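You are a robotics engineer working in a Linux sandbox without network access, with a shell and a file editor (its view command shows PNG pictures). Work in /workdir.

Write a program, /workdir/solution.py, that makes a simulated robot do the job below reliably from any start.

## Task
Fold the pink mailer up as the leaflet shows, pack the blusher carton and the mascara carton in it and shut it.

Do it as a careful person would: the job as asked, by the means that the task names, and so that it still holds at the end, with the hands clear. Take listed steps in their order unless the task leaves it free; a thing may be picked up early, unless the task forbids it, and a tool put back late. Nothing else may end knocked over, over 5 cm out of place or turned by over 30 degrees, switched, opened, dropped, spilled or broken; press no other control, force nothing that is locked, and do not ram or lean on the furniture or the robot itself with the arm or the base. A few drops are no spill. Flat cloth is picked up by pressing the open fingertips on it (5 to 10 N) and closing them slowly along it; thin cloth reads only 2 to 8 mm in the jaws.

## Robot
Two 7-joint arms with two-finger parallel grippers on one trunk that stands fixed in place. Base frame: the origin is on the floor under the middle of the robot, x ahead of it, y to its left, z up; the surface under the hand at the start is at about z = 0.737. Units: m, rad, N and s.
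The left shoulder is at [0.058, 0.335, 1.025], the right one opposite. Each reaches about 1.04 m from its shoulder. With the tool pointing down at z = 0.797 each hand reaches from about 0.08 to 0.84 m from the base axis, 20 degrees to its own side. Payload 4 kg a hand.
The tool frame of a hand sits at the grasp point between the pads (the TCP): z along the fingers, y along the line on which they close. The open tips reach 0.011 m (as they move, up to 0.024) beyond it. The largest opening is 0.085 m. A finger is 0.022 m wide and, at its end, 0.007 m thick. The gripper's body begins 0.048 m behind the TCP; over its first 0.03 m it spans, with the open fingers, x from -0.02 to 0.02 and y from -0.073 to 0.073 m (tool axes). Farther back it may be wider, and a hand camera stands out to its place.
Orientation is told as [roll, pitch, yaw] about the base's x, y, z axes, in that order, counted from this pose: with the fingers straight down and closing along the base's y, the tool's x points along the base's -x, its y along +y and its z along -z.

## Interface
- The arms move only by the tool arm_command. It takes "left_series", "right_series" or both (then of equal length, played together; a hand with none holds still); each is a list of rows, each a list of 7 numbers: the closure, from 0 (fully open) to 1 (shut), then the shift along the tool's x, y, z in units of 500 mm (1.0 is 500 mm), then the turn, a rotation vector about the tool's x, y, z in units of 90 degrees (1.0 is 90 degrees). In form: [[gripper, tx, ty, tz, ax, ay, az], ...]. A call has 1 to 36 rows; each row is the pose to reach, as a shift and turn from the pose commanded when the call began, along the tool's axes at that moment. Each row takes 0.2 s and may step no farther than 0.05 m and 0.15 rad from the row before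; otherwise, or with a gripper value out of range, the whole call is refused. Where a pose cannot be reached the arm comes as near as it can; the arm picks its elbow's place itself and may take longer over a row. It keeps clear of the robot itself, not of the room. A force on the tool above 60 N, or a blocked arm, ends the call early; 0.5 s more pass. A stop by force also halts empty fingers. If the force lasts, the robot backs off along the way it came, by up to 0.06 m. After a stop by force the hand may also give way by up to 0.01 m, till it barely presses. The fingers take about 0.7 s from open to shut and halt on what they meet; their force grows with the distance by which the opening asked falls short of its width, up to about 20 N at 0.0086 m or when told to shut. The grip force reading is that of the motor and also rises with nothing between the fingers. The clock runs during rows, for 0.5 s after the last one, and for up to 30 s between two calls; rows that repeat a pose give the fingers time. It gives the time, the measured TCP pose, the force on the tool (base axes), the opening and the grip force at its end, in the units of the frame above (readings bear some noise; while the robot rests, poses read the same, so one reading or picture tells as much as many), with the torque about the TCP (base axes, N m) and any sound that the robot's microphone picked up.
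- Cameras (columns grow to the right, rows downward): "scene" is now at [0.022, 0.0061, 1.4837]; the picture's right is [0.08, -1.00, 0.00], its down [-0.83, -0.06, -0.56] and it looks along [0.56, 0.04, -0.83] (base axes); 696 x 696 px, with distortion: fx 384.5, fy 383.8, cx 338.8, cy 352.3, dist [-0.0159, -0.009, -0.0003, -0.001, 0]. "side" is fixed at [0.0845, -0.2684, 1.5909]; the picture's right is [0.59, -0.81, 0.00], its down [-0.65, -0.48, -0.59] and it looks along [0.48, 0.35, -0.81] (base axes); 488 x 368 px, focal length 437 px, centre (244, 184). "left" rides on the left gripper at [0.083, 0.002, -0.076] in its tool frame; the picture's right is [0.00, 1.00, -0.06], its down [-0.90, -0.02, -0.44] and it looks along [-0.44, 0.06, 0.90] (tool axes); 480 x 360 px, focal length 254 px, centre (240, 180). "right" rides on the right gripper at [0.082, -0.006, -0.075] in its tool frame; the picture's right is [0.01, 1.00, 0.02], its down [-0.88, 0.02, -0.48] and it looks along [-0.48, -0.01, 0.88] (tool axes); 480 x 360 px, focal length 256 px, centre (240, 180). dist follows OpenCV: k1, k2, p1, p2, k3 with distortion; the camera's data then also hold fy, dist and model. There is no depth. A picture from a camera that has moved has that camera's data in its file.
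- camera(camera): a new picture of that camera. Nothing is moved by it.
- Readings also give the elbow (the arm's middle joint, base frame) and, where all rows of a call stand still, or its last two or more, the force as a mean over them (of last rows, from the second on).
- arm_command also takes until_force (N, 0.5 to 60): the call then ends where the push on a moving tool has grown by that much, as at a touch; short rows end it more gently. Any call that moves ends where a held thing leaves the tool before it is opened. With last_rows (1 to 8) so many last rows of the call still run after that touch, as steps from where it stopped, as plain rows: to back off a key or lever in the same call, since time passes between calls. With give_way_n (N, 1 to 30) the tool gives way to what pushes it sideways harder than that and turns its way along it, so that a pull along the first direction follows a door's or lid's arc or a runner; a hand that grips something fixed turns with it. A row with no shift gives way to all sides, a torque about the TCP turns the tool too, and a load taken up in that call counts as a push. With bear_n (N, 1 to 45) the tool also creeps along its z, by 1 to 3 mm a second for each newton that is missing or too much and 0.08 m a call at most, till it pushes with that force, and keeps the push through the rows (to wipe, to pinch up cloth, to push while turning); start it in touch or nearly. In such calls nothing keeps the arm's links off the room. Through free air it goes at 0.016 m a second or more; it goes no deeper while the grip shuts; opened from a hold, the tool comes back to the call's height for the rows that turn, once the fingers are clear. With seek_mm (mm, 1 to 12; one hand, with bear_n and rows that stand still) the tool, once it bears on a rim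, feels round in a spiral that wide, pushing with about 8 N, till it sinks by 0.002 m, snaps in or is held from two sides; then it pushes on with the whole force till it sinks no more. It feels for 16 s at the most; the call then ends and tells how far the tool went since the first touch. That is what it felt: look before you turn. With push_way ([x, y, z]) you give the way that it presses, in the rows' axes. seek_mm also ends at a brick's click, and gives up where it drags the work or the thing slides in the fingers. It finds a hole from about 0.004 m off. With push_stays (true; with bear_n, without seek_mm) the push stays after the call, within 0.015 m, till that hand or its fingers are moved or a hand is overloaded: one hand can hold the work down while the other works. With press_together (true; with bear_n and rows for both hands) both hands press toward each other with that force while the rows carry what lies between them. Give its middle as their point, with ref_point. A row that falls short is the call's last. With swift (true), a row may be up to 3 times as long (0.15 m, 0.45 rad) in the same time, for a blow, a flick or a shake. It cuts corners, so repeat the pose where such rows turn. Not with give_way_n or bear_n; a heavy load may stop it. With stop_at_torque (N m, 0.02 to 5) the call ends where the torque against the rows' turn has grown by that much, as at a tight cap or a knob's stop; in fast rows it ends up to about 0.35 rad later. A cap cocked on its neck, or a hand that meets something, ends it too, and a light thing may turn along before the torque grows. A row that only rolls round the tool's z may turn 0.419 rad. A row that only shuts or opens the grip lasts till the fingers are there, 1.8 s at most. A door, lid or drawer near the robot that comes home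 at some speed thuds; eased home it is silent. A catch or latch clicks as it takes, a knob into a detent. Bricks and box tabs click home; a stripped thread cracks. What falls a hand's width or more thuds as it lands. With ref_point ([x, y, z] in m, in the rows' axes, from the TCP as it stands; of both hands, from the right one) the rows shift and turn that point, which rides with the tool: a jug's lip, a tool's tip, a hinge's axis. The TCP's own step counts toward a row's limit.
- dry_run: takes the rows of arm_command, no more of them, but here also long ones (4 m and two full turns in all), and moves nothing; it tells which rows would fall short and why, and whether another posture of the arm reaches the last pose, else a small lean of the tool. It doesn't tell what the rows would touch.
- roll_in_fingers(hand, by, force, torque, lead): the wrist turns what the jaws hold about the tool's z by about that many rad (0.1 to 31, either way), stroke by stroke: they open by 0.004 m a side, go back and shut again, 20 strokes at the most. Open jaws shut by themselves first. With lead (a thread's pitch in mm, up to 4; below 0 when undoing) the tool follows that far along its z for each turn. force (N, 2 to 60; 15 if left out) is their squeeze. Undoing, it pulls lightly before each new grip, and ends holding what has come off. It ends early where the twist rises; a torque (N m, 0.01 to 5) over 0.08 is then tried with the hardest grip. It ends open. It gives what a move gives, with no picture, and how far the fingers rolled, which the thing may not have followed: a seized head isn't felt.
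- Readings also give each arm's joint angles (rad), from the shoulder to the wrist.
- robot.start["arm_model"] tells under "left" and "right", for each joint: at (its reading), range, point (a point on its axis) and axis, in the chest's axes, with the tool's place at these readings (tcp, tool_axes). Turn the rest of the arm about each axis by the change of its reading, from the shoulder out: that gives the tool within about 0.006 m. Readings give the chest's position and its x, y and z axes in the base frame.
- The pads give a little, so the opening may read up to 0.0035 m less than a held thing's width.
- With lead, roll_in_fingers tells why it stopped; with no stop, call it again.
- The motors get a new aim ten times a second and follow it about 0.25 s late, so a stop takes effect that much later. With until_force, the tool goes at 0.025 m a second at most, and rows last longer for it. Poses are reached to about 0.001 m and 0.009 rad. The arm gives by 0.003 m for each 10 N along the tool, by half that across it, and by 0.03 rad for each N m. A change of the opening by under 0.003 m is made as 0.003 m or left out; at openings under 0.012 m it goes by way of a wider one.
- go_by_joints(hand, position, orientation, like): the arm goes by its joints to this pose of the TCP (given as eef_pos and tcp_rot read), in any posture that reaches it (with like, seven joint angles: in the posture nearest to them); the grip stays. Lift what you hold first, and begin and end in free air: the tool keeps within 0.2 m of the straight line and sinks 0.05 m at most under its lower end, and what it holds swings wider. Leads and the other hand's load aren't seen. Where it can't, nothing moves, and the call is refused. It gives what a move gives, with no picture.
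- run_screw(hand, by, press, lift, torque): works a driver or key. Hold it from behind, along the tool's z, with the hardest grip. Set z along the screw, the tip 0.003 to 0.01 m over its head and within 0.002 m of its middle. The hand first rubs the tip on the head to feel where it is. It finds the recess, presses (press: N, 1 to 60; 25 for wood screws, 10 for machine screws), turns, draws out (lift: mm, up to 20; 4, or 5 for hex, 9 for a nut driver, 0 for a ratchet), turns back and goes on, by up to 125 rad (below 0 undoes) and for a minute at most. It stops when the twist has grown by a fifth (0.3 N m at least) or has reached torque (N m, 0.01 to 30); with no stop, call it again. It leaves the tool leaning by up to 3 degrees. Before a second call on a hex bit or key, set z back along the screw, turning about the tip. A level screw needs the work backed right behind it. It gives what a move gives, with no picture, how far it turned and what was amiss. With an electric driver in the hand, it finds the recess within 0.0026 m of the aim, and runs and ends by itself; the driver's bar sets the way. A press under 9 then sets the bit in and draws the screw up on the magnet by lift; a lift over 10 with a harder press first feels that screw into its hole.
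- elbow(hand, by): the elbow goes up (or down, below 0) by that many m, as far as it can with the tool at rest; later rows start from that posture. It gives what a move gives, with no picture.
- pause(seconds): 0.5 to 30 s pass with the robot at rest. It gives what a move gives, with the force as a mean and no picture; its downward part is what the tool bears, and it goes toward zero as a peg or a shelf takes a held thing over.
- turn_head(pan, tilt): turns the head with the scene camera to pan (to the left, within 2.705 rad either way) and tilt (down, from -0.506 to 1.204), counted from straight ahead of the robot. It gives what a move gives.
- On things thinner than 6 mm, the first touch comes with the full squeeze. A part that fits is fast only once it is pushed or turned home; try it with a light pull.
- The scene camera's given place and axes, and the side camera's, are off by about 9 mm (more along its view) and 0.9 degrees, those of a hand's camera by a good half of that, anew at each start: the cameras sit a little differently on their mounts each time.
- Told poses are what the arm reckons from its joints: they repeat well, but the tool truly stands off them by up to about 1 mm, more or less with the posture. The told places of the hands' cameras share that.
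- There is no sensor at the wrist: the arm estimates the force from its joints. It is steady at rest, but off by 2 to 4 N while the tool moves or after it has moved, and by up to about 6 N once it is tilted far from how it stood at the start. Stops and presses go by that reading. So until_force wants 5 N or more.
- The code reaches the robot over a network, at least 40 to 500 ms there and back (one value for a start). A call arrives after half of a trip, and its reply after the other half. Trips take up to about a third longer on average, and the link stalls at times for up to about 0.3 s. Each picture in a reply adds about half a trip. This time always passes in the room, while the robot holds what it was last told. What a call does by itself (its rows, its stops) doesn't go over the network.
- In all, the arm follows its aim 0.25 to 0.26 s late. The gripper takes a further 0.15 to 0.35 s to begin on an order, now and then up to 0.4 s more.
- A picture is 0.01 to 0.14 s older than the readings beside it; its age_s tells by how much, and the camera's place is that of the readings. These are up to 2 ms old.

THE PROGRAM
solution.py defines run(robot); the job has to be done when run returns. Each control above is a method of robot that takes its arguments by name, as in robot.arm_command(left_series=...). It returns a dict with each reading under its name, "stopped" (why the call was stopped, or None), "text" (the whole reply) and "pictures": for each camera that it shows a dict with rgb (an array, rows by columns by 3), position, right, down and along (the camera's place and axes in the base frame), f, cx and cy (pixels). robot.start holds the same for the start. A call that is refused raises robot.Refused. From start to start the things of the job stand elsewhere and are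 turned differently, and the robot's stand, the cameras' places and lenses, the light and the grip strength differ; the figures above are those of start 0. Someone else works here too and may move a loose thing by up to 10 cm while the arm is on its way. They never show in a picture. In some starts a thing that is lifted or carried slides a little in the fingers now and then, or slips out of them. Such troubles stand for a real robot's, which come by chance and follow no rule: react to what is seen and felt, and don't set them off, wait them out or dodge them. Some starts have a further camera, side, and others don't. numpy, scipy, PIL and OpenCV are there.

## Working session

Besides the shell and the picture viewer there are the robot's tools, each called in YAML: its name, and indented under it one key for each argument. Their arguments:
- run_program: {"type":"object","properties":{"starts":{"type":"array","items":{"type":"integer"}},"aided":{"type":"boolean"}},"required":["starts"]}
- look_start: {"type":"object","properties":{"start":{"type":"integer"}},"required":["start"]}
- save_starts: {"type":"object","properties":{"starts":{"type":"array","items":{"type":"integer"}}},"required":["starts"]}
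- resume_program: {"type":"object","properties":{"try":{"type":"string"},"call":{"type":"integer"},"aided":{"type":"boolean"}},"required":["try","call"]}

Start 0 reads:
t: 0.0
left_eef_pos: [0.5006, 0.2111, 0.997]
left_tcp_rot: [0.0, 0.0, 0.0]
left_force: [0.0, 0.0, 0.0]
left_torque: [0.0, 0.0, 0.0]
left_gripper_width: 0.0851
left_gripper_force: 0.1
left_joint angles: [-0.344, 0.586, -1.009, 1.503, 0.503, 1.33, 2.433]
left_elbow: [0.2719, 0.4149, 1.378]
right_eef_pos: [0.5027, -0.2087, 1.0419]
right_tcp_rot: [0.0, -0.002, -0.002]
right_force: [0.0, 0.0, 0.0]
right_torque: [0.0, 0.0, 0.0]
right_gripper_width: 0.0851
right_gripper_force: 0.1
right_joint angles: [-0.286, 0.515, -0.915, 1.393, 0.407, 1.428, 2.519]
right_elbow: [0.2521, -0.3951, 1.3931]
chest position: [-0.0001, 0.0002, 1.025]
chest axes: [[1.0, 0.0005, 0.0], [-0.0005, 1.0, 0.0], [0.0, 0.0, 1.0]]
head pan, tilt: [0.077, 0.976]
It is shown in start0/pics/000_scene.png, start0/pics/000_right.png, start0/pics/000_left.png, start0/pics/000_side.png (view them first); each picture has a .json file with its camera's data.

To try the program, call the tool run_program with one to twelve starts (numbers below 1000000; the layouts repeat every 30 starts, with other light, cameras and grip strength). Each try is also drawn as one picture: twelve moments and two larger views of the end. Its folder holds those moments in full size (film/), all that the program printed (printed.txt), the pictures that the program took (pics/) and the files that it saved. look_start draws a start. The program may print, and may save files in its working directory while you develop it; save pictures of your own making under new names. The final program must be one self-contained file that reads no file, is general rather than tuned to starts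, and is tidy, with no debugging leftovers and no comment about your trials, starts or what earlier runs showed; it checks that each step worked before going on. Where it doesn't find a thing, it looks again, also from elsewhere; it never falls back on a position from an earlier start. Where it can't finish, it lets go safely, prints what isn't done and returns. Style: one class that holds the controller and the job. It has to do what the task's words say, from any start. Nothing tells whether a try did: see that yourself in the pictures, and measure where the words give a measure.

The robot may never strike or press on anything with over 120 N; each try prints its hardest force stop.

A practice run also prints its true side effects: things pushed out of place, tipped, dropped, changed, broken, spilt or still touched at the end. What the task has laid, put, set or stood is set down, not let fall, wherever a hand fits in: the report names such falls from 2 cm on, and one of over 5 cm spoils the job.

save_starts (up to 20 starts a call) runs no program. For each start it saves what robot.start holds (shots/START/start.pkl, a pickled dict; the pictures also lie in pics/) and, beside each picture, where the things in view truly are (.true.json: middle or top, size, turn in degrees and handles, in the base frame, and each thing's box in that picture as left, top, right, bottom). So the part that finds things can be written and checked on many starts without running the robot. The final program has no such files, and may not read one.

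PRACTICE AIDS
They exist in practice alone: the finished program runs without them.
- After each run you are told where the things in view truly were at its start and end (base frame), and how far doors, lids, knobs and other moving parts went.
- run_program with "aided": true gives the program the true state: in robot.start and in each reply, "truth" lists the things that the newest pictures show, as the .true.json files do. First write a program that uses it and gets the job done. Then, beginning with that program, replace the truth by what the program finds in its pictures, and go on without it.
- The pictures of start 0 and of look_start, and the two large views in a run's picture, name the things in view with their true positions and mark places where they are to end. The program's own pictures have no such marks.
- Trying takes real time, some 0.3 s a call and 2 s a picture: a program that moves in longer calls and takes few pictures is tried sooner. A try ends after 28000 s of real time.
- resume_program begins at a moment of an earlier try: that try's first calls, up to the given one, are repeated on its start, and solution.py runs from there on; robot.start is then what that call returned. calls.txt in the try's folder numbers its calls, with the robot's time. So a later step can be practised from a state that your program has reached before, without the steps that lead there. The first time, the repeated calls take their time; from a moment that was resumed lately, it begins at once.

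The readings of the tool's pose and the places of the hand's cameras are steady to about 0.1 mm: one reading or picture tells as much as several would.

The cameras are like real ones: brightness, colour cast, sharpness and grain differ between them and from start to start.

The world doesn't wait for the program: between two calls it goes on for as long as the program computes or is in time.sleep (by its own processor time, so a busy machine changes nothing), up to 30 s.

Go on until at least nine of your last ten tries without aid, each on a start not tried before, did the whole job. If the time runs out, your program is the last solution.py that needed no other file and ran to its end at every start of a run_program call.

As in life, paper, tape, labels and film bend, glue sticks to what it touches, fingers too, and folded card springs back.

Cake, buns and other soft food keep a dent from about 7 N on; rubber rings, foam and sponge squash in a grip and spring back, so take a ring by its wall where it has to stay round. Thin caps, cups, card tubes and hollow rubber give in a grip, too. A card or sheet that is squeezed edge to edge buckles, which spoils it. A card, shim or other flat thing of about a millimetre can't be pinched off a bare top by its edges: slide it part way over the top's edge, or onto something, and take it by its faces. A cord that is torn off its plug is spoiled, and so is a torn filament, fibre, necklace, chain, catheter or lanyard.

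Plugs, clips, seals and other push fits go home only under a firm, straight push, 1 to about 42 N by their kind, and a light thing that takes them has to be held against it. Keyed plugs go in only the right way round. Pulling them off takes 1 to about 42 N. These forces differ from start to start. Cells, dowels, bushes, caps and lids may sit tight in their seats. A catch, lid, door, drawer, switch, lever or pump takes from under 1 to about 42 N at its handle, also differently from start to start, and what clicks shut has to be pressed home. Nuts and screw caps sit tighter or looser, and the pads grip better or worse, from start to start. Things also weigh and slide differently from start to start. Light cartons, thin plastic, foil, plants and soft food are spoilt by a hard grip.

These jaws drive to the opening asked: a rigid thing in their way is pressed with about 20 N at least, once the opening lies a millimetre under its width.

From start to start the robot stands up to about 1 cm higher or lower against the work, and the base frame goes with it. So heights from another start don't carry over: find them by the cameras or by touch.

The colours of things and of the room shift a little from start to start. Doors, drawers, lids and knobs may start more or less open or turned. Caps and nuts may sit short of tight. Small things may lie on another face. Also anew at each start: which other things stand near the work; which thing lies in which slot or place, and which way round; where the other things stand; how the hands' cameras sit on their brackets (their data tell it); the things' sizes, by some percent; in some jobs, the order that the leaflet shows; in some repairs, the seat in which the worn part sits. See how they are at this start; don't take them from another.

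```bash
cd /workdir; ls -laR . | head -50; for f in start0/pics/*.json; do echo $f; cat $f; echo; done; nproc; free -g; python3 -V
```

```text
.:
total 16
drwxr-xr-x  4 agent agent 4096 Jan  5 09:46 .
drwxr-xr-x 22 root  root  4096 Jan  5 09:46 ..
drwxr-xr-x  2 agent agent 4096 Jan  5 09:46 pics
drwxr-xr-x  3 agent agent 4096 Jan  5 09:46 start0

./pics:
total 8
drwxr-xr-x 2 agent agent 4096 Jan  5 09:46 .
drwxr-xr-x 4 agent agent 4096 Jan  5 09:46 ..

./start0:
total 12
drwxr-xr-x 3 agent agent 4096 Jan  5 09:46 .
drwxr-xr-x 4 agent agent 4096 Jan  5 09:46 ..
drwxr-xr-x 2 agent agent 4096 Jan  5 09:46 pics

./start0/pics:
total 1240
drwxr-xr-x 2 agent agent   4096 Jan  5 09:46 .
drwxr-xr-x 3 agent agent   4096 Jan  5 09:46 ..
-rw-r--r-- 1 agent agent    198 Jan  1  1970 000_left.json
-rw-r--r-- 1 agent agent 217746 Jan  1  1970 000_left.png
-rw-r--r-- 1 agent agent    200 Jan  1  1970 000_right.json
-rw-r--r-- 1 agent agent 209090 Jan  1  1970 000_right.png
-rw-r--r-- 1 agent agent    275 Jan  1  1970 000_scene.json
-rw-r--r-- 1 agent agent 534965 Jan  1  1970 000_scene.png
-rw-r--r-- 1 agent agent    199 Jan  1  1970 000_side.json
-rw-r--r-- 1 agent agent 274269 Jan  1  1970 000_side.png
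start0/pics/000_left.json
{"position": [0.418, 0.2127, 1.0742], "right": [-0.0041, 0.9982, 0.0595], "down": [0.8969, -0.0226, 0.4415], "along": [0.4421, 0.0552, -0.8953], "f": 254.2, "cx": 240.0, "cy": 180.0, "age_s": 0.046}
start0/pics/000_right.json
{"position": [0.4202, -0.2143, 1.1169], "right": [-0.0088, 0.9998, -0.0179], "down": [0.8775, 0.0163, 0.4794], "along": [0.4796, -0.0116, -0.8775], "f": 255.6, "cx": 240.0, "cy": 180.0, "age_s": 0.04}
start0/pics/000_scene.json
{"position": [0.022, 0.0061, 1.4837], "right": [0.0771, -0.997, 0.0], "down": [-0.8259, -0.0638, -0.5602], "along": [0.5586, 0.0432, -0.8283], "f": 384.5, "cx": 338.8, "cy": 352.3, "fy": 383.8, "dist": [-0.0159, -0.009, -0.0003, -0.001, 0], "model": "radial", "age_s": 0.042}
start0/pics/000_side.json
{"position": [0.0845, -0.2684, 1.5909], "right": [0.5872, -0.8094, 0.0], "down": [-0.6549, -0.4752, -0.5876], "along": [0.4756, 0.3451, -0.8091], "f": 436.9, "cx": 244.0, "cy": 184.0, "age_s": 0.034}
2
               total        used        free      shared  buff/cache   available
Mem:               3           0           3           0           0           3
Swap:              0           0           0
Python 3.13.15
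```

View /workdir/start0/pics/000_scene.png

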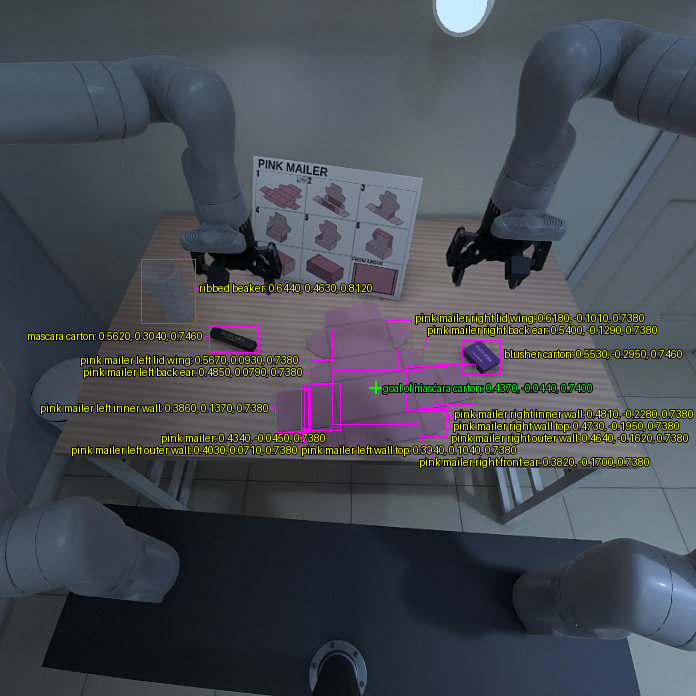

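View /workdir/start0/pics/000_right.png

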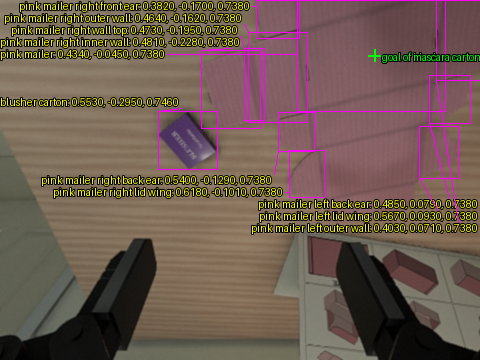

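View /workdir/start0/pics/000_left.png

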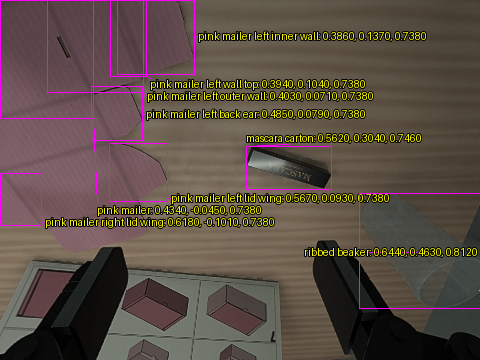

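View /workdir/start0/pics/000_side.png

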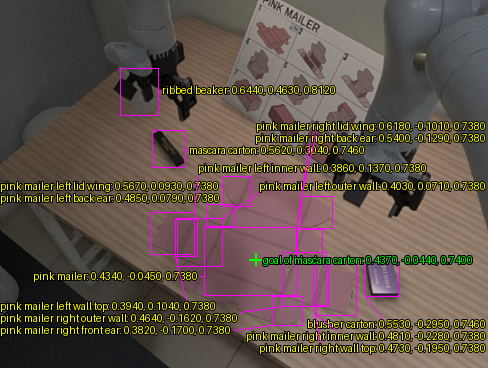

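save_starts:
  starts: [0,1,2,3,4,5,6,7,8,9,10,11,12,13,14,15,16,17,18,19]

```text
shots/0: start.pkl, pics/000_scene.true.json, pics/000_right.true.json, pics/000_left.true.json, pics/000_side.true.json
shots/1: start.pkl, pics/000_scene.true.json, pics/000_right.true.json, pics/000_left.true.json, pics/000_side.true.json
shots/2: start.pkl, pics/000_scene.true.json, pics/000_right.true.json, pics/000_left.true.json, pics/000_side.true.json
shots/3: start.pkl, pics/000_scene.true.json, pics/000_right.true.json, pics/000_left.true.json, pics/000_side.true.json
shots/4: start.pkl, pics/000_scene.true.json, pics/000_right.true.json, pics/000_left.true.json, pics/000_side.true.json
shots/5: start.pkl, pics/000_scene.true.json, pics/000_right.true.json, pics/000_left.true.json, pics/000_side.true.json
shots/6: start.pkl, pics/000_scene.true.json, pics/000_right.true.json, pics/000_left.true.json, pics/000_side.true.json
shots/7: start.pkl, pics/000_scene.true.json, pics/000_right.true.json, pics/000_left.true.json, pics/000_side.true.json
shots/8: start.pkl, pics/000_scene.true.json, pics/000_right.true.json, pics/000_left.true.json, pics/000_side.true.json
shots/9: start.pkl, pics/000_scene.true.json, pics/000_right.true.json, pics/000_left.true.json, pics/000_side.true.json
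shots/10: start.pkl, pics/000_scene.true.json, pics/000_right.true.json, pics/000_left.true.json, pics/000_side.true.json
shots/11: start.pkl, pics/000_scene.true.json, pics/000_right.true.json, pics/000_left.true.json, pics/000_side.true.json
shots/12: start.pkl, pics/000_scene.true.json, pics/000_right.true.json, pics/000_left.true.json, pics/000_side.true.json
shots/13: start.pkl, pics/000_scene.true.json, pics/000_right.true.json, pics/000_left.true.json, pics/000_side.true.json
shots/14: start.pkl, pics/000_scene.true.json, pics/000_right.true.json, pics/000_left.true.json, pics/000_side.true.json
shots/15: start.pkl, pics/000_scene.true.json, pics/000_right.true.json, pics/000_left.true.json, pics/000_side.true.json
shots/16: start.pkl, pics/000_scene.true.json, pics/000_right.true.json, pics/000_left.true.json, pics/000_side.true.json
shots/17: start.pkl, pics/000_scene.true.json, pics/000_right.true.json, pics/000_left.true.json, pics/000_side.true.json
shots/18: start.pkl, pics/000_scene.true.json, pics/000_right.true.json, pics/000_left.true.json, pics/000_side.true.json
shots/19: start.pkl, pics/000_scene.true.json, pics/000_right.true.json, pics/000_left.true.json, pics/000_side.true.json
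```

```bash
cd /workdir; ls; ls shots/0 shots/0/pics; cat shots/0/pics/*scene.true.json
```

```text
pics
shots
start0
shots/0:
pics
start.pkl

shots/0/pics:
000_left.json
000_left.png
000_left.true.json
000_right.json
000_right.png
000_right.true.json
000_scene.json
000_scene.png
000_scene.true.json
000_side.json
000_side.png
000_side.true.json
{"time_s": 0.0, "things": [{"name": "pink mailer", "centre": [0.434, -0.045, 0.738], "size": [0.176, 0.103, 0.003], "yaw": -75.0, "tilt": 0, "foot_top_z": [0.737, 0.74], "box": [332, 370, 419, 424]}, {"name": "blusher carton", "centre": [0.553, -0.295, 0.746], "size": [0.071, 0.055, 0.018], "yaw": -145.0, "tilt": 0, "foot_top_z": [0.737, 0.754], "box": [462, 340, 500, 374]}, {"name": "pink mailer inside", "top": [0.437, -0.044, 0.74], "size": [0.132, 0.076], "yaw": -75.0}, {"name": "mascara carton", "centre": [0.562, 0.304, 0.746], "size": [0.12, 0.024, 0.018], "yaw": -109.0, "tilt": 0, "foot_top_z": [0.737, 0.755], "box": [209, 326, 258, 352]}, {"name": "pink mailer left back ear", "centre": [0.485, 0.079, 0.738], "handles": [[0.477, 0.095, 0.738]], "moves": "turns", "axis": [0.97, 0.25, 0.0], "pivot": [0.493, 0.058, 0.738], "now": 0.0, "shut_open": [90.0, 0.0], "box": [309, 360, 333, 384]}, {"name": "pink mailer left lid wing", "centre": [0.567, 0.093, 0.738], "handles": [[0.571, 0.117, 0.738]], "moves": "turns", "axis": [0.97, 0.25, 0.0], "pivot": [0.572, 0.07, 0.738], "now": 0.0, "shut_open": [90.0, 0.0], "box": [305, 329, 332, 359]}, {"name": "pink mailer left inner wall", "centre": [0.386, 0.137, 0.738], "handles": [[0.38, 0.16, 0.738]], "moves": "turns", "axis": [0.97, 0.25, 0.0], "pivot": [0.394, 0.107, 0.738], "now": -0.0, "shut_open": [90.0, 0.0], "box": [275, 389, 308, 432]}, {"name": "pink mailer left wall top", "centre":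 [0.394, 0.104, 0.738], "moves": "turns", "axis": [0.97, 0.25, 0.0], "pivot": [0.395, 0.101, 0.738], "now": -0.0, "shut_open": [90.0, 0.0], "box": [301, 388, 310, 428]}, {"name": "pink mailer right inner wall", "centre": [0.481, -0.228, 0.738], "handles": [[0.487, -0.251, 0.738]], "moves": "turns", "axis": [-0.97, -0.25, 0.0], "pivot": [0.473, -0.198, 0.738], "now": -0.0, "shut_open": [90.0, 0.0], "box": [435, 364, 475, 404]}, {"name": "pink mailer right wall top", "centre": [0.473, -0.195, 0.738], "moves": "turns", "axis": [-0.97, -0.25, 0.0], "pivot": [0.472, -0.192, 0.738], "now": -0.0, "shut_open": [90.0, 0.0], "box": [433, 367, 449, 404]}, {"name": "pink mailer right outer wall", "centre": [0.464, -0.162, 0.738], "moves": "turns", "axis": [-0.97, -0.25, 0.0], "pivot": [0.456, -0.131, 0.738], "now": -0.0, "shut_open": [90.0, 0.0], "box": [406, 366, 447, 410]}, {"name": "pink mailer left outer wall", "centre": [0.403, 0.071, 0.738], "moves": "turns", "axis": [0.97, 0.25, 0.0], "pivot": [0.411, 0.04, 0.738], "now": -0.0, "shut_open": [90.0, 0.0], "box": [304, 383, 340, 430]}, {"name": "pink mailer right back ear", "centre": [0.54, -0.129, 0.738], "handles": [[0.54, -0.146, 0.738]], "moves": "turns", "axis": [-0.97, -0.25, 0.0], "pivot": [0.536, -0.106, 0.738], "now": 0.0, "shut_open": [90.0, 0.0], "box": [398, 349, 423, 370]}, {"name": "pink mailer right front ear", "centre": [0.382, -0.17, 0.738], "handles": [[0.39, -0.185, 0.738]], "moves": "turns", "axis": [-0.97, -0.25, 0.0], "pivot": [0.374, -0.149, 0.738], "now": -0.0, "shut_open": [90.0, 0.0], "box": [419, 408, 446, 436]}, {"name": "pink mailer right lid wing", "centre": [0.618, -0.101, 0.738], "handles": [[0.633, -0.121, 0.738]], "moves": "turns", "axis": [-0.97, -0.25, 0.0], "pivot": [0.611, -0.079, 0.738], "now":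 0.0, "shut_open": [90.0, 0.0], "box": [385, 320, 411, 349]}, {"name": "ribbed beaker", "centre": [0.644, 0.463, 0.812], "size": [0.077, 0.075, 0.15], "yaw": -70.0, "tilt": 0, "foot_top_z": [0.737, 0.887], "box": [141, 259, 195, 323]}]}
```

```bash
cd /workdir; cat > /tmp/a.py <<'E'
import pickle,json,glob
s=pickle.load(open('shots/0/start.pkl','rb'))
for k,v in s.items():
    if k!='pictures': print(k,v)
for c,p in s['pictures'].items(): print(c,{k:(v if k!='rgb' else v.shape) for k,v in p.items()})
for i in range(20):
    th={}
    for f in glob.glob(f'shots/{i}/pics/*.true.json'):
        for t in json.load(open(f))['things']: th[t['name']]=t
    print(i)
    for n,t in th.items():
        if 'mailer ' not in n or (i==0): print('   ',{k:v for k,v in t.items() if k!='box'})
E
python3 /tmp/a.py; pip list 2>/dev/null
```

```text
stopped None
text t: 0.0
left_eef_pos: [0.5006, 0.2111, 0.997]
left_tcp_rot: [0.0, 0.0, 0.0]
left_force: [0.0, 0.0, 0.0]
left_torque: [0.0, 0.0, 0.0]
left_gripper_width: 0.0851
left_gripper_force: 0.1
left_joint angles: [-0.344, 0.586, -1.009, 1.503, 0.503, 1.33, 2.433]
left_elbow: [0.2719, 0.4149, 1.378]
right_eef_pos: [0.5027, -0.2087, 1.0419]
right_tcp_rot: [0.0, -0.002, -0.002]
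right_force: [0.0, 0.0, 0.0]
right_torque: [0.0, 0.0, 0.0]
right_gripper_width: 0.0851
right_gripper_force: 0.1
right_joint angles: [-0.286, 0.515, -0.915, 1.393, 0.407, 1.428, 2.519]
right_elbow: [0.2521, -0.3951, 1.3931]
chest position: [-0.0001, 0.0002, 1.025]
chest axes: [[1.0, 0.0005, 0.0], [-0.0005, 1.0, 0.0], [0.0, 0.0, 1.0]]
head pan, tilt: [0.077, 0.976]
t 0.0
left_eef_pos [0.5006, 0.2111, 0.997]
left_tcp_rot [0.0, 0.0, 0.0]
left_force [0.0, 0.0, 0.0]
left_torque [0.0, 0.0, 0.0]
left_gripper_width 0.0851
left_gripper_force 0.1
left_joint angles [-0.344, 0.586, -1.009, 1.503, 0.503, 1.33, 2.433]
left_elbow [0.2719, 0.4149, 1.378]
right_eef_pos [0.5027, -0.2087, 1.0419]
right_tcp_rot [0.0, -0.002, -0.002]
right_force [0.0, 0.0, 0.0]
right_torque [0.0, 0.0, 0.0]
right_gripper_width 0.0851
right_gripper_force 0.1
right_joint angles [-0.286, 0.515, -0.915, 1.393, 0.407, 1.428, 2.519]
right_elbow [0.2521, -0.3951, 1.3931]
chest position [-0.0001, 0.0002, 1.025]
chest axes [[1.0, 0.0005, 0.0], [-0.0005, 1.0, 0.0], [0.0, 0.0, 1.0]]
head pan, tilt [0.077, 0.976]
arm_model {'left': {'at': [-0.34348, 0.58678, -1.00863, 1.50238, 0.50353, 1.33081, 2.43247], 'range': [[-3.05433, 3.05433], [-2.19911, 2.19911], [-3.05433, 3.05433], [0.03491, 2.53073], [-3.05433, 3.05433], [-2.04204, 2.04204], [-3.05433, 3.05433]], 'point': [[0.06, 0.33, -0.1284], [0.0582, 0.3351, 0.0], [0.1657, 0.3803, 0.1752], [0.2723, 0.4148, 0.3534], [0.4228, 0.2782, 0.3068], [0.5008, 0.211, 0.2817], [0.5007, 0.2109, 0.1142]], 'axis': [[0.0, 0.0, -1.0], [-0.3368, 0.9416, 0.0], [0.5213, 0.1865, 0.8328], [0.4838, 0.7393, -0.4684], [0.7369, -0.6329, -0.2376], [0.6516, 0.7586, 0.0003], [0.0003, 0.0001, -1.0]], 'slides': [False, False, False, False, False, False, False], 'tcp': [0.5007, 0.2109, -0.0278], 'tool_axes':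 [[-1.0, 0.0006, -0.0003], [0.0006, 1.0, 0.0001], [0.0003, 0.0001, -1.0]]}, 'right': {'at': [-0.28676, 0.51487, -0.91455, 1.39295, 0.40631, 1.42785, 2.51921], 'range': [[-3.05433, 3.05433], [-2.19911, 2.19911], [-3.05433, 3.05433], [0.03491, 2.53073], [-3.05433, 3.05433], [-2.04204, 2.04204], [-3.05433, 3.05433]], 'point': [[0.06, -0.33, -0.1284], [0.0585, -0.3352, 0.0], [0.1561, -0.3706, 0.1831], [0.2523, -0.3949, 0.3687], [0.4171, -0.27, 0.3416], [0.5023, -0.2089, 0.3266], [0.5024, -0.2089, 0.1591]], 'axis': [[0.0, 0.0, 1.0], [0.2829, 0.9591, 0.0], [-0.4724, 0.1393, -0.8703], [-0.4888, 0.7803, 0.3902], [-0.8055, -0.5754, 0.1418], [-0.5814, 0.8136, -0.0012], [-0.0012, 0.0005, 1.0]], 'slides': [False, False, False, False, False, False, False], 'tcp': [0.5026, -0.2089, 0.0171], 'tool_axes': [[-1.0, 0.0019, -0.0012], [0.0019, 1.0, -0.0005], [0.0012, -0.0005, -1.0]]}}
scene {'position': array([0.022 , 0.0061, 1.4837]), 'right': array([ 0.0771, -0.997 ,  0.    ]), 'down': array([-0.8259, -0.0638, -0.5602]), 'along': array([ 0.5586,  0.0432, -0.8283]), 'f': 384.5, 'cx': 338.8, 'cy': 352.3, 'fy': 383.8, 'dist': array([-0.0159, -0.009 , -0.0003, -0.001 ,  0.    ]), 'model': 'radial', 'age_s': 0.042, 'rgb': (696, 696, 3)}
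right {'position': array([ 0.4202, -0.2143,  1.1169]), 'right': array([-0.0088,  0.9998, -0.0179]), 'down': array([0.8775, 0.0163, 0.4794]), 'along': array([ 0.4796, -0.0116, -0.8775]), 'f': 255.6, 'cx': 240.0, 'cy': 180.0, 'age_s': 0.04, 'rgb': (360, 480, 3)}
left {'position': array([0.418 , 0.2127, 1.0742]), 'right': array([-0.0041,  0.9982,  0.0595]), 'down': array([ 0.8969, -0.0226,  0.4415]), 'along': array([ 0.4421,  0.0552, -0.8953]), 'f': 254.2, 'cx': 240.0, 'cy': 180.0, 'age_s': 0.046, 'rgb': (360, 480, 3)}
side {'position': array([ 0.0845, -0.2684,  1.5909]), 'right': array([ 0.5872, -0.8094,  0.    ]), 'down': array([-0.6549, -0.4752, -0.5876]), 'along': array([ 0.4756,  0.3451, -0.8091]), 'f': 436.9, 'cx': 244.0, 'cy': 184.0, 'age_s': 0.034, 'rgb': (368, 488, 3)}
0
    {'name': 'pink mailer', 'centre': [0.434, -0.045, 0.738], 'size': [0.176, 0.103, 0.003], 'yaw': -75.0, 'tilt': 0, 'foot_top_z': [0.737, 0.74]}
    {'name': 'blusher carton', 'centre': [0.553, -0.295, 0.746], 'size': [0.071, 0.055, 0.018], 'yaw': -145.0, 'tilt': 0, 'foot_top_z': [0.737, 0.754]}
    {'name': 'pink mailer inside', 'top': [0.437, -0.044, 0.74], 'size': [0.132, 0.076], 'yaw': -75.0}
    {'name': 'mascara carton', 'centre': [0.562, 0.304, 0.746], 'size': [0.12, 0.024, 0.018], 'yaw': -109.0, 'tilt': 0, 'foot_top_z': [0.737, 0.755]}
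    {'name': 'pink mailer left back ear', 'centre': [0.485, 0.079, 0.738], 'handles': [[0.477, 0.095, 0.738]], 'moves': 'turns', 'axis': [0.97, 0.25, 0.0], 'pivot': [0.493, 0.058, 0.738], 'now': 0.0, 'shut_open': [90.0, 0.0]}
    {'name': 'pink mailer left lid wing', 'centre': [0.567, 0.093, 0.738], 'handles': [[0.571, 0.117, 0.738]], 'moves': 'turns', 'axis': [0.97, 0.25, 0.0], 'pivot': [0.572, 0.07, 0.738], 'now': 0.0, 'shut_open': [90.0, 0.0]}
    {'name': 'pink mailer left inner wall', 'centre': [0.386, 0.137, 0.738], 'handles': [[0.38, 0.16, 0.738]], 'moves': 'turns', 'axis': [0.97, 0.25, 0.0], 'pivot': [0.394, 0.107, 0.738], 'now': -0.0, 'shut_open': [90.0, 0.0]}
    {'name': 'pink mailer left wall top', 'centre': [0.394, 0.104, 0.738], 'moves': 'turns', 'axis': [0.97, 0.25, 0.0], 'pivot': [0.395, 0.101, 0.738], 'now': -0.0, 'shut_open': [90.0, 0.0]}
    {'name': 'pink mailer right inner wall', 'centre': [0.481, -0.228, 0.738], 'handles': [[0.487, -0.251, 0.738]], 'moves': 'turns', 'axis': [-0.97, -0.25, 0.0], 'pivot': [0.473, -0.198, 0.738], 'now': -0.0, 'shut_open': [90.0, 0.0]}
    {'name': 'pink mailer right wall top', 'centre': [0.473, -0.195, 0.738], 'moves': 'turns', 'axis': [-0.97, -0.25, 0.0], 'pivot': [0.472, -0.192, 0.738], 'now': -0.0, 'shut_open': [90.0, 0.0]}
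    {'name': 'pink mailer right outer wall', 'centre': [0.464, -0.162, 0.738], 'moves': 'turns', 'axis': [-0.97, -0.25, 0.0], 'pivot': [0.456, -0.131, 0.738], 'now': -0.0, 'shut_open': [90.0, 0.0]}
    {'name': 'pink mailer left outer wall', 'centre': [0.403, 0.071, 0.738], 'moves': 'turns', 'axis': [0.97, 0.25, 0.0], 'pivot': [0.411, 0.04, 0.738], 'now': -0.0, 'shut_open': [90.0, 0.0]}
    {'name': 'pink mailer right back ear', 'centre': [0.54, -0.129, 0.738], 'handles': [[0.54, -0.146, 0.738]], 'moves': 'turns', 'axis': [-0.97, -0.25, 0.0], 'pivot': [0.536, -0.106, 0.738], 'now': 0.0, 'shut_open': [90.0, 0.0]}
    {'name': 'pink mailer right front ear', 'centre': [0.382, -0.17, 0.738], 'handles': [[0.39, -0.185, 0.738]], 'moves': 'turns', 'axis': [-0.97, -0.25, 0.0], 'pivot': [0.374, -0.149, 0.738], 'now': -0.0, 'shut_open': [90.0, 0.0]}
    {'name': 'pink mailer right lid wing', 'centre': [0.618, -0.101, 0.738], 'handles': [[0.633, -0.121, 0.738]], 'moves': 'turns', 'axis': [-0.97, -0.25, 0.0], 'pivot': [0.611, -0.079, 0.738], 'now': 0.0, 'shut_open': [90.0, 0.0]}
    {'name': 'ribbed beaker', 'centre': [0.644, 0.463, 0.812], 'size': [0.077, 0.075, 0.15], 'yaw': -70.0, 'tilt': 0, 'foot_top_z': [0.737, 0.887]}
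1
    {'name': 'pink mailer', 'centre': [0.374, 0.126, 0.742], 'size': [0.176, 0.103, 0.003], 'yaw': -76.0, 'tilt': 0, 'foot_top_z': [0.741, 0.744]}
    {'name': 'blusher carton', 'centre': [0.535, -0.281, 0.749], 'size': [0.07, 0.054, 0.016], 'yaw': -93.0, 'tilt': 0, 'foot_top_z': [0.741, 0.757]}
    {'name': 'mascara carton', 'centre': [0.506, 0.375, 0.75], 'size': [0.12, 0.024, 0.018], 'yaw': -100.0, 'tilt': 0, 'foot_top_z': [0.741, 0.759]}
2
    {'name': 'pink mailer', 'centre': [0.543, 0.098, 0.737], 'size': [0.176, 0.103, 0.003], 'yaw': -121.0, 'tilt': 0, 'foot_top_z': [0.735, 0.738]}
    {'name': 'blusher carton', 'centre': [0.704, -0.27, 0.744], 'size': [0.075, 0.058, 0.017], 'yaw': -108.0, 'tilt': 0, 'foot_top_z': [0.735, 0.752]}
    {'name': 'mascara carton', 'centre': [0.751, 0.316, 0.744], 'size': [0.12, 0.024, 0.018], 'yaw': 76.0, 'tilt': 0, 'foot_top_z': [0.735, 0.753]}
    {'name': 'soap dispenser', 'centre': [0.559, -0.408, 0.818], 'size': [0.078, 0.05, 0.165], 'yaw': 14.0, 'tilt': 0, 'foot_top_z': [0.735, 0.9]}
3
    {'name': 'pink mailer', 'centre': [0.385, -0.13, 0.732], 'size': [0.176, 0.103, 0.003], 'yaw': -73.0, 'tilt': 0, 'foot_top_z': [0.73, 0.733]}
    {'name': 'blusher carton', 'centre': [0.567, -0.378, 0.739], 'size': [0.071, 0.055, 0.017], 'yaw': -86.0, 'tilt': 0, 'foot_top_z': [0.73, 0.747]}
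    {'name': 'mascara carton', 'centre': [0.535, 0.204, 0.739], 'size': [0.12, 0.024, 0.018], 'yaw': -18.0, 'tilt': 0, 'foot_top_z': [0.73, 0.748]}
4
    {'name': 'pink mailer', 'centre': [0.515, 0.035, 0.747], 'size': [0.176, 0.103, 0.003], 'yaw': -90.0, 'tilt': 0, 'foot_top_z': [0.745, 0.748]}
    {'name': 'blusher carton', 'centre': [0.611, -0.309, 0.754], 'size': [0.073, 0.056, 0.016], 'yaw': -93.0, 'tilt': 0, 'foot_top_z': [0.745, 0.762]}
    {'name': 'mascara carton', 'centre': [0.698, 0.335, 0.754], 'size': [0.12, 0.024, 0.018], 'yaw': -109.0, 'tilt': 0, 'foot_top_z': [0.745, 0.763]}
5
    {'name': 'pink mailer', 'centre': [0.404, 0.111, 0.737], 'size': [0.176, 0.103, 0.003], 'yaw': -102.0, 'tilt': 0, 'foot_top_z': [0.735, 0.738]}
    {'name': 'blusher carton', 'centre': [0.53, -0.31, 0.744], 'size': [0.068, 0.053, 0.017], 'yaw': -110.0, 'tilt': 0, 'foot_top_z': [0.735, 0.753]}
    {'name': 'mascara carton', 'centre': [0.551, 0.268, 0.744], 'size': [0.12, 0.024, 0.018], 'yaw': -149.0, 'tilt': 0, 'foot_top_z': [0.735, 0.753]}
6
    {'name': 'pink mailer', 'centre': [0.369, -0.038, 0.743], 'size': [0.176, 0.103, 0.003], 'yaw': -101.0, 'tilt': 0, 'foot_top_z': [0.741, 0.744]}
    {'name': 'blusher carton', 'centre': [0.529, -0.274, 0.75], 'size': [0.075, 0.058, 0.018], 'yaw': -74.0, 'tilt': 0, 'foot_top_z': [0.741, 0.76]}
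    {'name': 'mascara carton', 'centre': [0.499, 0.38, 0.75], 'size': [0.12, 0.024, 0.018], 'yaw': -35.0, 'tilt': 0, 'foot_top_z': [0.741, 0.759]}
7
    {'name': 'pink mailer', 'centre': [0.413, 0.0, 0.733], 'size': [0.176, 0.103, 0.003], 'yaw': -85.0, 'tilt': 0, 'foot_top_z': [0.731, 0.734]}
    {'name': 'blusher carton', 'centre': [0.576, -0.409, 0.74], 'size': [0.075, 0.058, 0.017], 'yaw': -77.0, 'tilt': 0, 'foot_top_z': [0.731, 0.748]}
    {'name': 'mascara carton', 'centre': [0.556, 0.193, 0.74], 'size': [0.12, 0.024, 0.018], 'yaw': 144.0, 'tilt': 0, 'foot_top_z': [0.731, 0.749]}
8
    {'name': 'pink mailer', 'centre': [0.331, -0.046, 0.737], 'size': [0.176, 0.103, 0.003], 'yaw': -87.0, 'tilt': 0, 'foot_top_z': [0.736, 0.739]}
    {'name': 'blusher carton', 'centre': [0.517, -0.373, 0.744], 'size': [0.072, 0.056, 0.017], 'yaw': -76.0, 'tilt': 0, 'foot_top_z': [0.736, 0.753]}
    {'name': 'mascara carton', 'centre': [0.483, 0.328, 0.745], 'size': [0.12, 0.024, 0.018], 'yaw': 33.0, 'tilt': 0, 'foot_top_z': [0.736, 0.754]}
9
    {'name': 'pink mailer', 'centre': [0.461, 0.049, 0.746], 'size': [0.176, 0.103, 0.003], 'yaw': -84.0, 'tilt': 0, 'foot_top_z': [0.745, 0.748]}
    {'name': 'blusher carton', 'centre': [0.636, -0.319, 0.753], 'size': [0.068, 0.053, 0.016], 'yaw': -85.0, 'tilt': 0, 'foot_top_z': [0.745, 0.761]}
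    {'name': 'mascara carton', 'centre': [0.609, 0.329, 0.754], 'size': [0.12, 0.024, 0.018], 'yaw': 21.0, 'tilt': 0, 'foot_top_z': [0.745, 0.763]}
    {'name': 'ribbed beaker', 'centre': [0.598, -0.467, 0.82], 'size': [0.077, 0.075, 0.15], 'yaw': -47.0, 'tilt': 0, 'foot_top_z': [0.745, 0.895]}
10
    {'name': 'pink mailer', 'centre': [0.396, 0.054, 0.737], 'size': [0.176, 0.103, 0.003], 'yaw': -101.0, 'tilt': 0, 'foot_top_z': [0.735, 0.738]}
    {'name': 'blusher carton', 'centre': [0.479, -0.329, 0.744], 'size': [0.071, 0.055, 0.017], 'yaw': -115.0, 'tilt': 0, 'foot_top_z': [0.735, 0.753]}
    {'name': 'mascara carton', 'centre': [0.555, 0.286, 0.744], 'size': [0.12, 0.024, 0.018], 'yaw': -141.0, 'tilt': 0, 'foot_top_z': [0.735, 0.753]}
11
    {'name': 'pink mailer', 'centre': [0.321, 0.032, 0.732], 'size': [0.176, 0.103, 0.003], 'yaw': -93.0, 'tilt': 0, 'foot_top_z': [0.731, 0.734]}
    {'name': 'blusher carton', 'centre': [0.475, -0.291, 0.739], 'size': [0.065, 0.05, 0.017], 'yaw': -76.0, 'tilt': 0, 'foot_top_z': [0.731, 0.748]}
    {'name': 'mascara carton', 'centre': [0.515, 0.34, 0.74], 'size': [0.12, 0.024, 0.018], 'yaw': 5.0, 'tilt': 0, 'foot_top_z': [0.731, 0.749]}
12
    {'name': 'pink mailer', 'centre': [0.462, 0.017, 0.737], 'size': [0.176, 0.103, 0.003], 'yaw': -70.0, 'tilt': 0, 'foot_top_z': [0.736, 0.739]}
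    {'name': 'blusher carton', 'centre': [0.612, -0.263, 0.745], 'size': [0.071, 0.055, 0.018], 'yaw': -97.0, 'tilt': 0, 'foot_top_z': [0.736, 0.754]}
    {'name': 'mascara carton', 'centre': [0.551, 0.308, 0.745], 'size': [0.12, 0.024, 0.018], 'yaw': 167.0, 'tilt': 0, 'foot_top_z': [0.736, 0.754]}
13
    {'name': 'pink mailer', 'centre': [0.393, -0.061, 0.741], 'size': [0.176, 0.103, 0.003], 'yaw': -108.0, 'tilt': 0, 'foot_top_z': [0.739, 0.742]}
    {'name': 'blusher carton', 'centre': [0.636, -0.257, 0.748], 'size': [0.073, 0.056, 0.018], 'yaw': -94.0, 'tilt': 0, 'foot_top_z': [0.739, 0.757]}
    {'name': 'mascara carton', 'centre': [0.591, 0.303, 0.748], 'size': [0.12, 0.024, 0.018], 'yaw': 84.0, 'tilt': 0, 'foot_top_z': [0.739, 0.757]}
14
    {'name': 'pink mailer', 'centre': [0.435, -0.013, 0.745], 'size': [0.176, 0.103, 0.003], 'yaw': -71.0, 'tilt': 0, 'foot_top_z': [0.744, 0.747]}
    {'name': 'blusher carton', 'centre': [0.586, -0.261, 0.752], 'size': [0.068, 0.053, 0.016], 'yaw': -117.0, 'tilt': 0, 'foot_top_z': [0.744, 0.76]}
    {'name': 'mascara carton', 'centre': [0.591, 0.28, 0.753], 'size': [0.12, 0.024, 0.018], 'yaw': -67.0, 'tilt': 0, 'foot_top_z': [0.744, 0.762]}
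15
    {'name': 'pink mailer', 'centre': [0.478, 0.052, 0.744], 'size': [0.176, 0.103, 0.003], 'yaw': -65.0, 'tilt': 0, 'foot_top_z': [0.743, 0.746]}
    {'name': 'blusher carton', 'centre': [0.664, -0.337, 0.752], 'size': [0.075, 0.058, 0.018], 'yaw': -76.0, 'tilt': 0, 'foot_top_z': [0.743, 0.76]}
    {'name': 'mascara carton', 'centre': [0.667, 0.31, 0.752], 'size': [0.12, 0.024, 0.018], 'yaw': -106.0, 'tilt': 0, 'foot_top_z': [0.743, 0.761]}
16
    {'name': 'pink mailer', 'centre': [0.38, 0.098, 0.735], 'size': [0.176, 0.103, 0.003], 'yaw': -59.0, 'tilt': 0, 'foot_top_z': [0.734, 0.737]}
    {'name': 'blusher carton', 'centre': [0.58, -0.208, 0.743], 'size': [0.065, 0.05, 0.017], 'yaw': -86.0, 'tilt': 0, 'foot_top_z': [0.734, 0.751]}
    {'name': 'mascara carton', 'centre': [0.554, 0.386, 0.743], 'size': [0.12, 0.024, 0.018], 'yaw': -63.0, 'tilt': 0, 'foot_top_z': [0.734, 0.752]}
17
    {'name': 'pink mailer', 'centre': [0.433, 0.064, 0.732], 'size': [0.176, 0.103, 0.003], 'yaw': -87.0, 'tilt': 0, 'foot_top_z': [0.73, 0.733]}
    {'name': 'blusher carton', 'centre': [0.57, -0.278, 0.738], 'size': [0.076, 0.058, 0.016], 'yaw': -91.0, 'tilt': 0, 'foot_top_z': [0.73, 0.746]}
    {'name': 'mascara carton', 'centre': [0.579, 0.262, 0.739], 'size': [0.12, 0.024, 0.018], 'yaw': -28.0, 'tilt': 0, 'foot_top_z': [0.73, 0.748]}
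18
    {'name': 'pink mailer', 'centre': [0.404, -0.059, 0.75], 'size': [0.176, 0.103, 0.003], 'yaw': -92.0, 'tilt': 0, 'foot_top_z': [0.749, 0.752]}
    {'name': 'blusher carton', 'centre': [0.593, -0.36, 0.757], 'size': [0.074, 0.057, 0.017], 'yaw': -52.0, 'tilt': 0, 'foot_top_z': [0.749, 0.765]}
    {'name': 'mascara carton', 'centre': [0.501, 0.312, 0.758], 'size': [0.12, 0.024, 0.018], 'yaw': 134.0, 'tilt': 0, 'foot_top_z': [0.749, 0.767]}
19
    {'name': 'pink mailer', 'centre': [0.492, 0.048, 0.741], 'size': [0.176, 0.103, 0.003], 'yaw': -105.0, 'tilt': 0, 'foot_top_z': [0.74, 0.743]}
    {'name': 'blusher carton', 'centre': [0.587, -0.292, 0.748], 'size': [0.07, 0.054, 0.016], 'yaw': -115.0, 'tilt': 0, 'foot_top_z': [0.74, 0.756]}
    {'name': 'mascara carton', 'centre': [0.706, 0.327, 0.749], 'size': [0.12, 0.024, 0.018], 'yaw': -131.0, 'tilt': 0, 'foot_top_z': [0.74, 0.758]}
```

```bash
cd /workdir; mkdir -p v; python3 -c "
from PIL import Image
im=Image.open('shots/0/pics/000_scene.png').crop((200,130,520,470)).resize((1280,1360),Image.LANCZOS); im.save('v/a.png')
W=Image.new('RGB',(5*400,4*300))
for i in range(20):
    W.paste(Image.open(f'shots/{i}/pics/000_scene.png').crop((60,110,640,545)).resize((400,300),Image.LANCZOS),(i%5*400,i//5*300))
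W.save('v/b.png')
"
```

```text
(no output)
```

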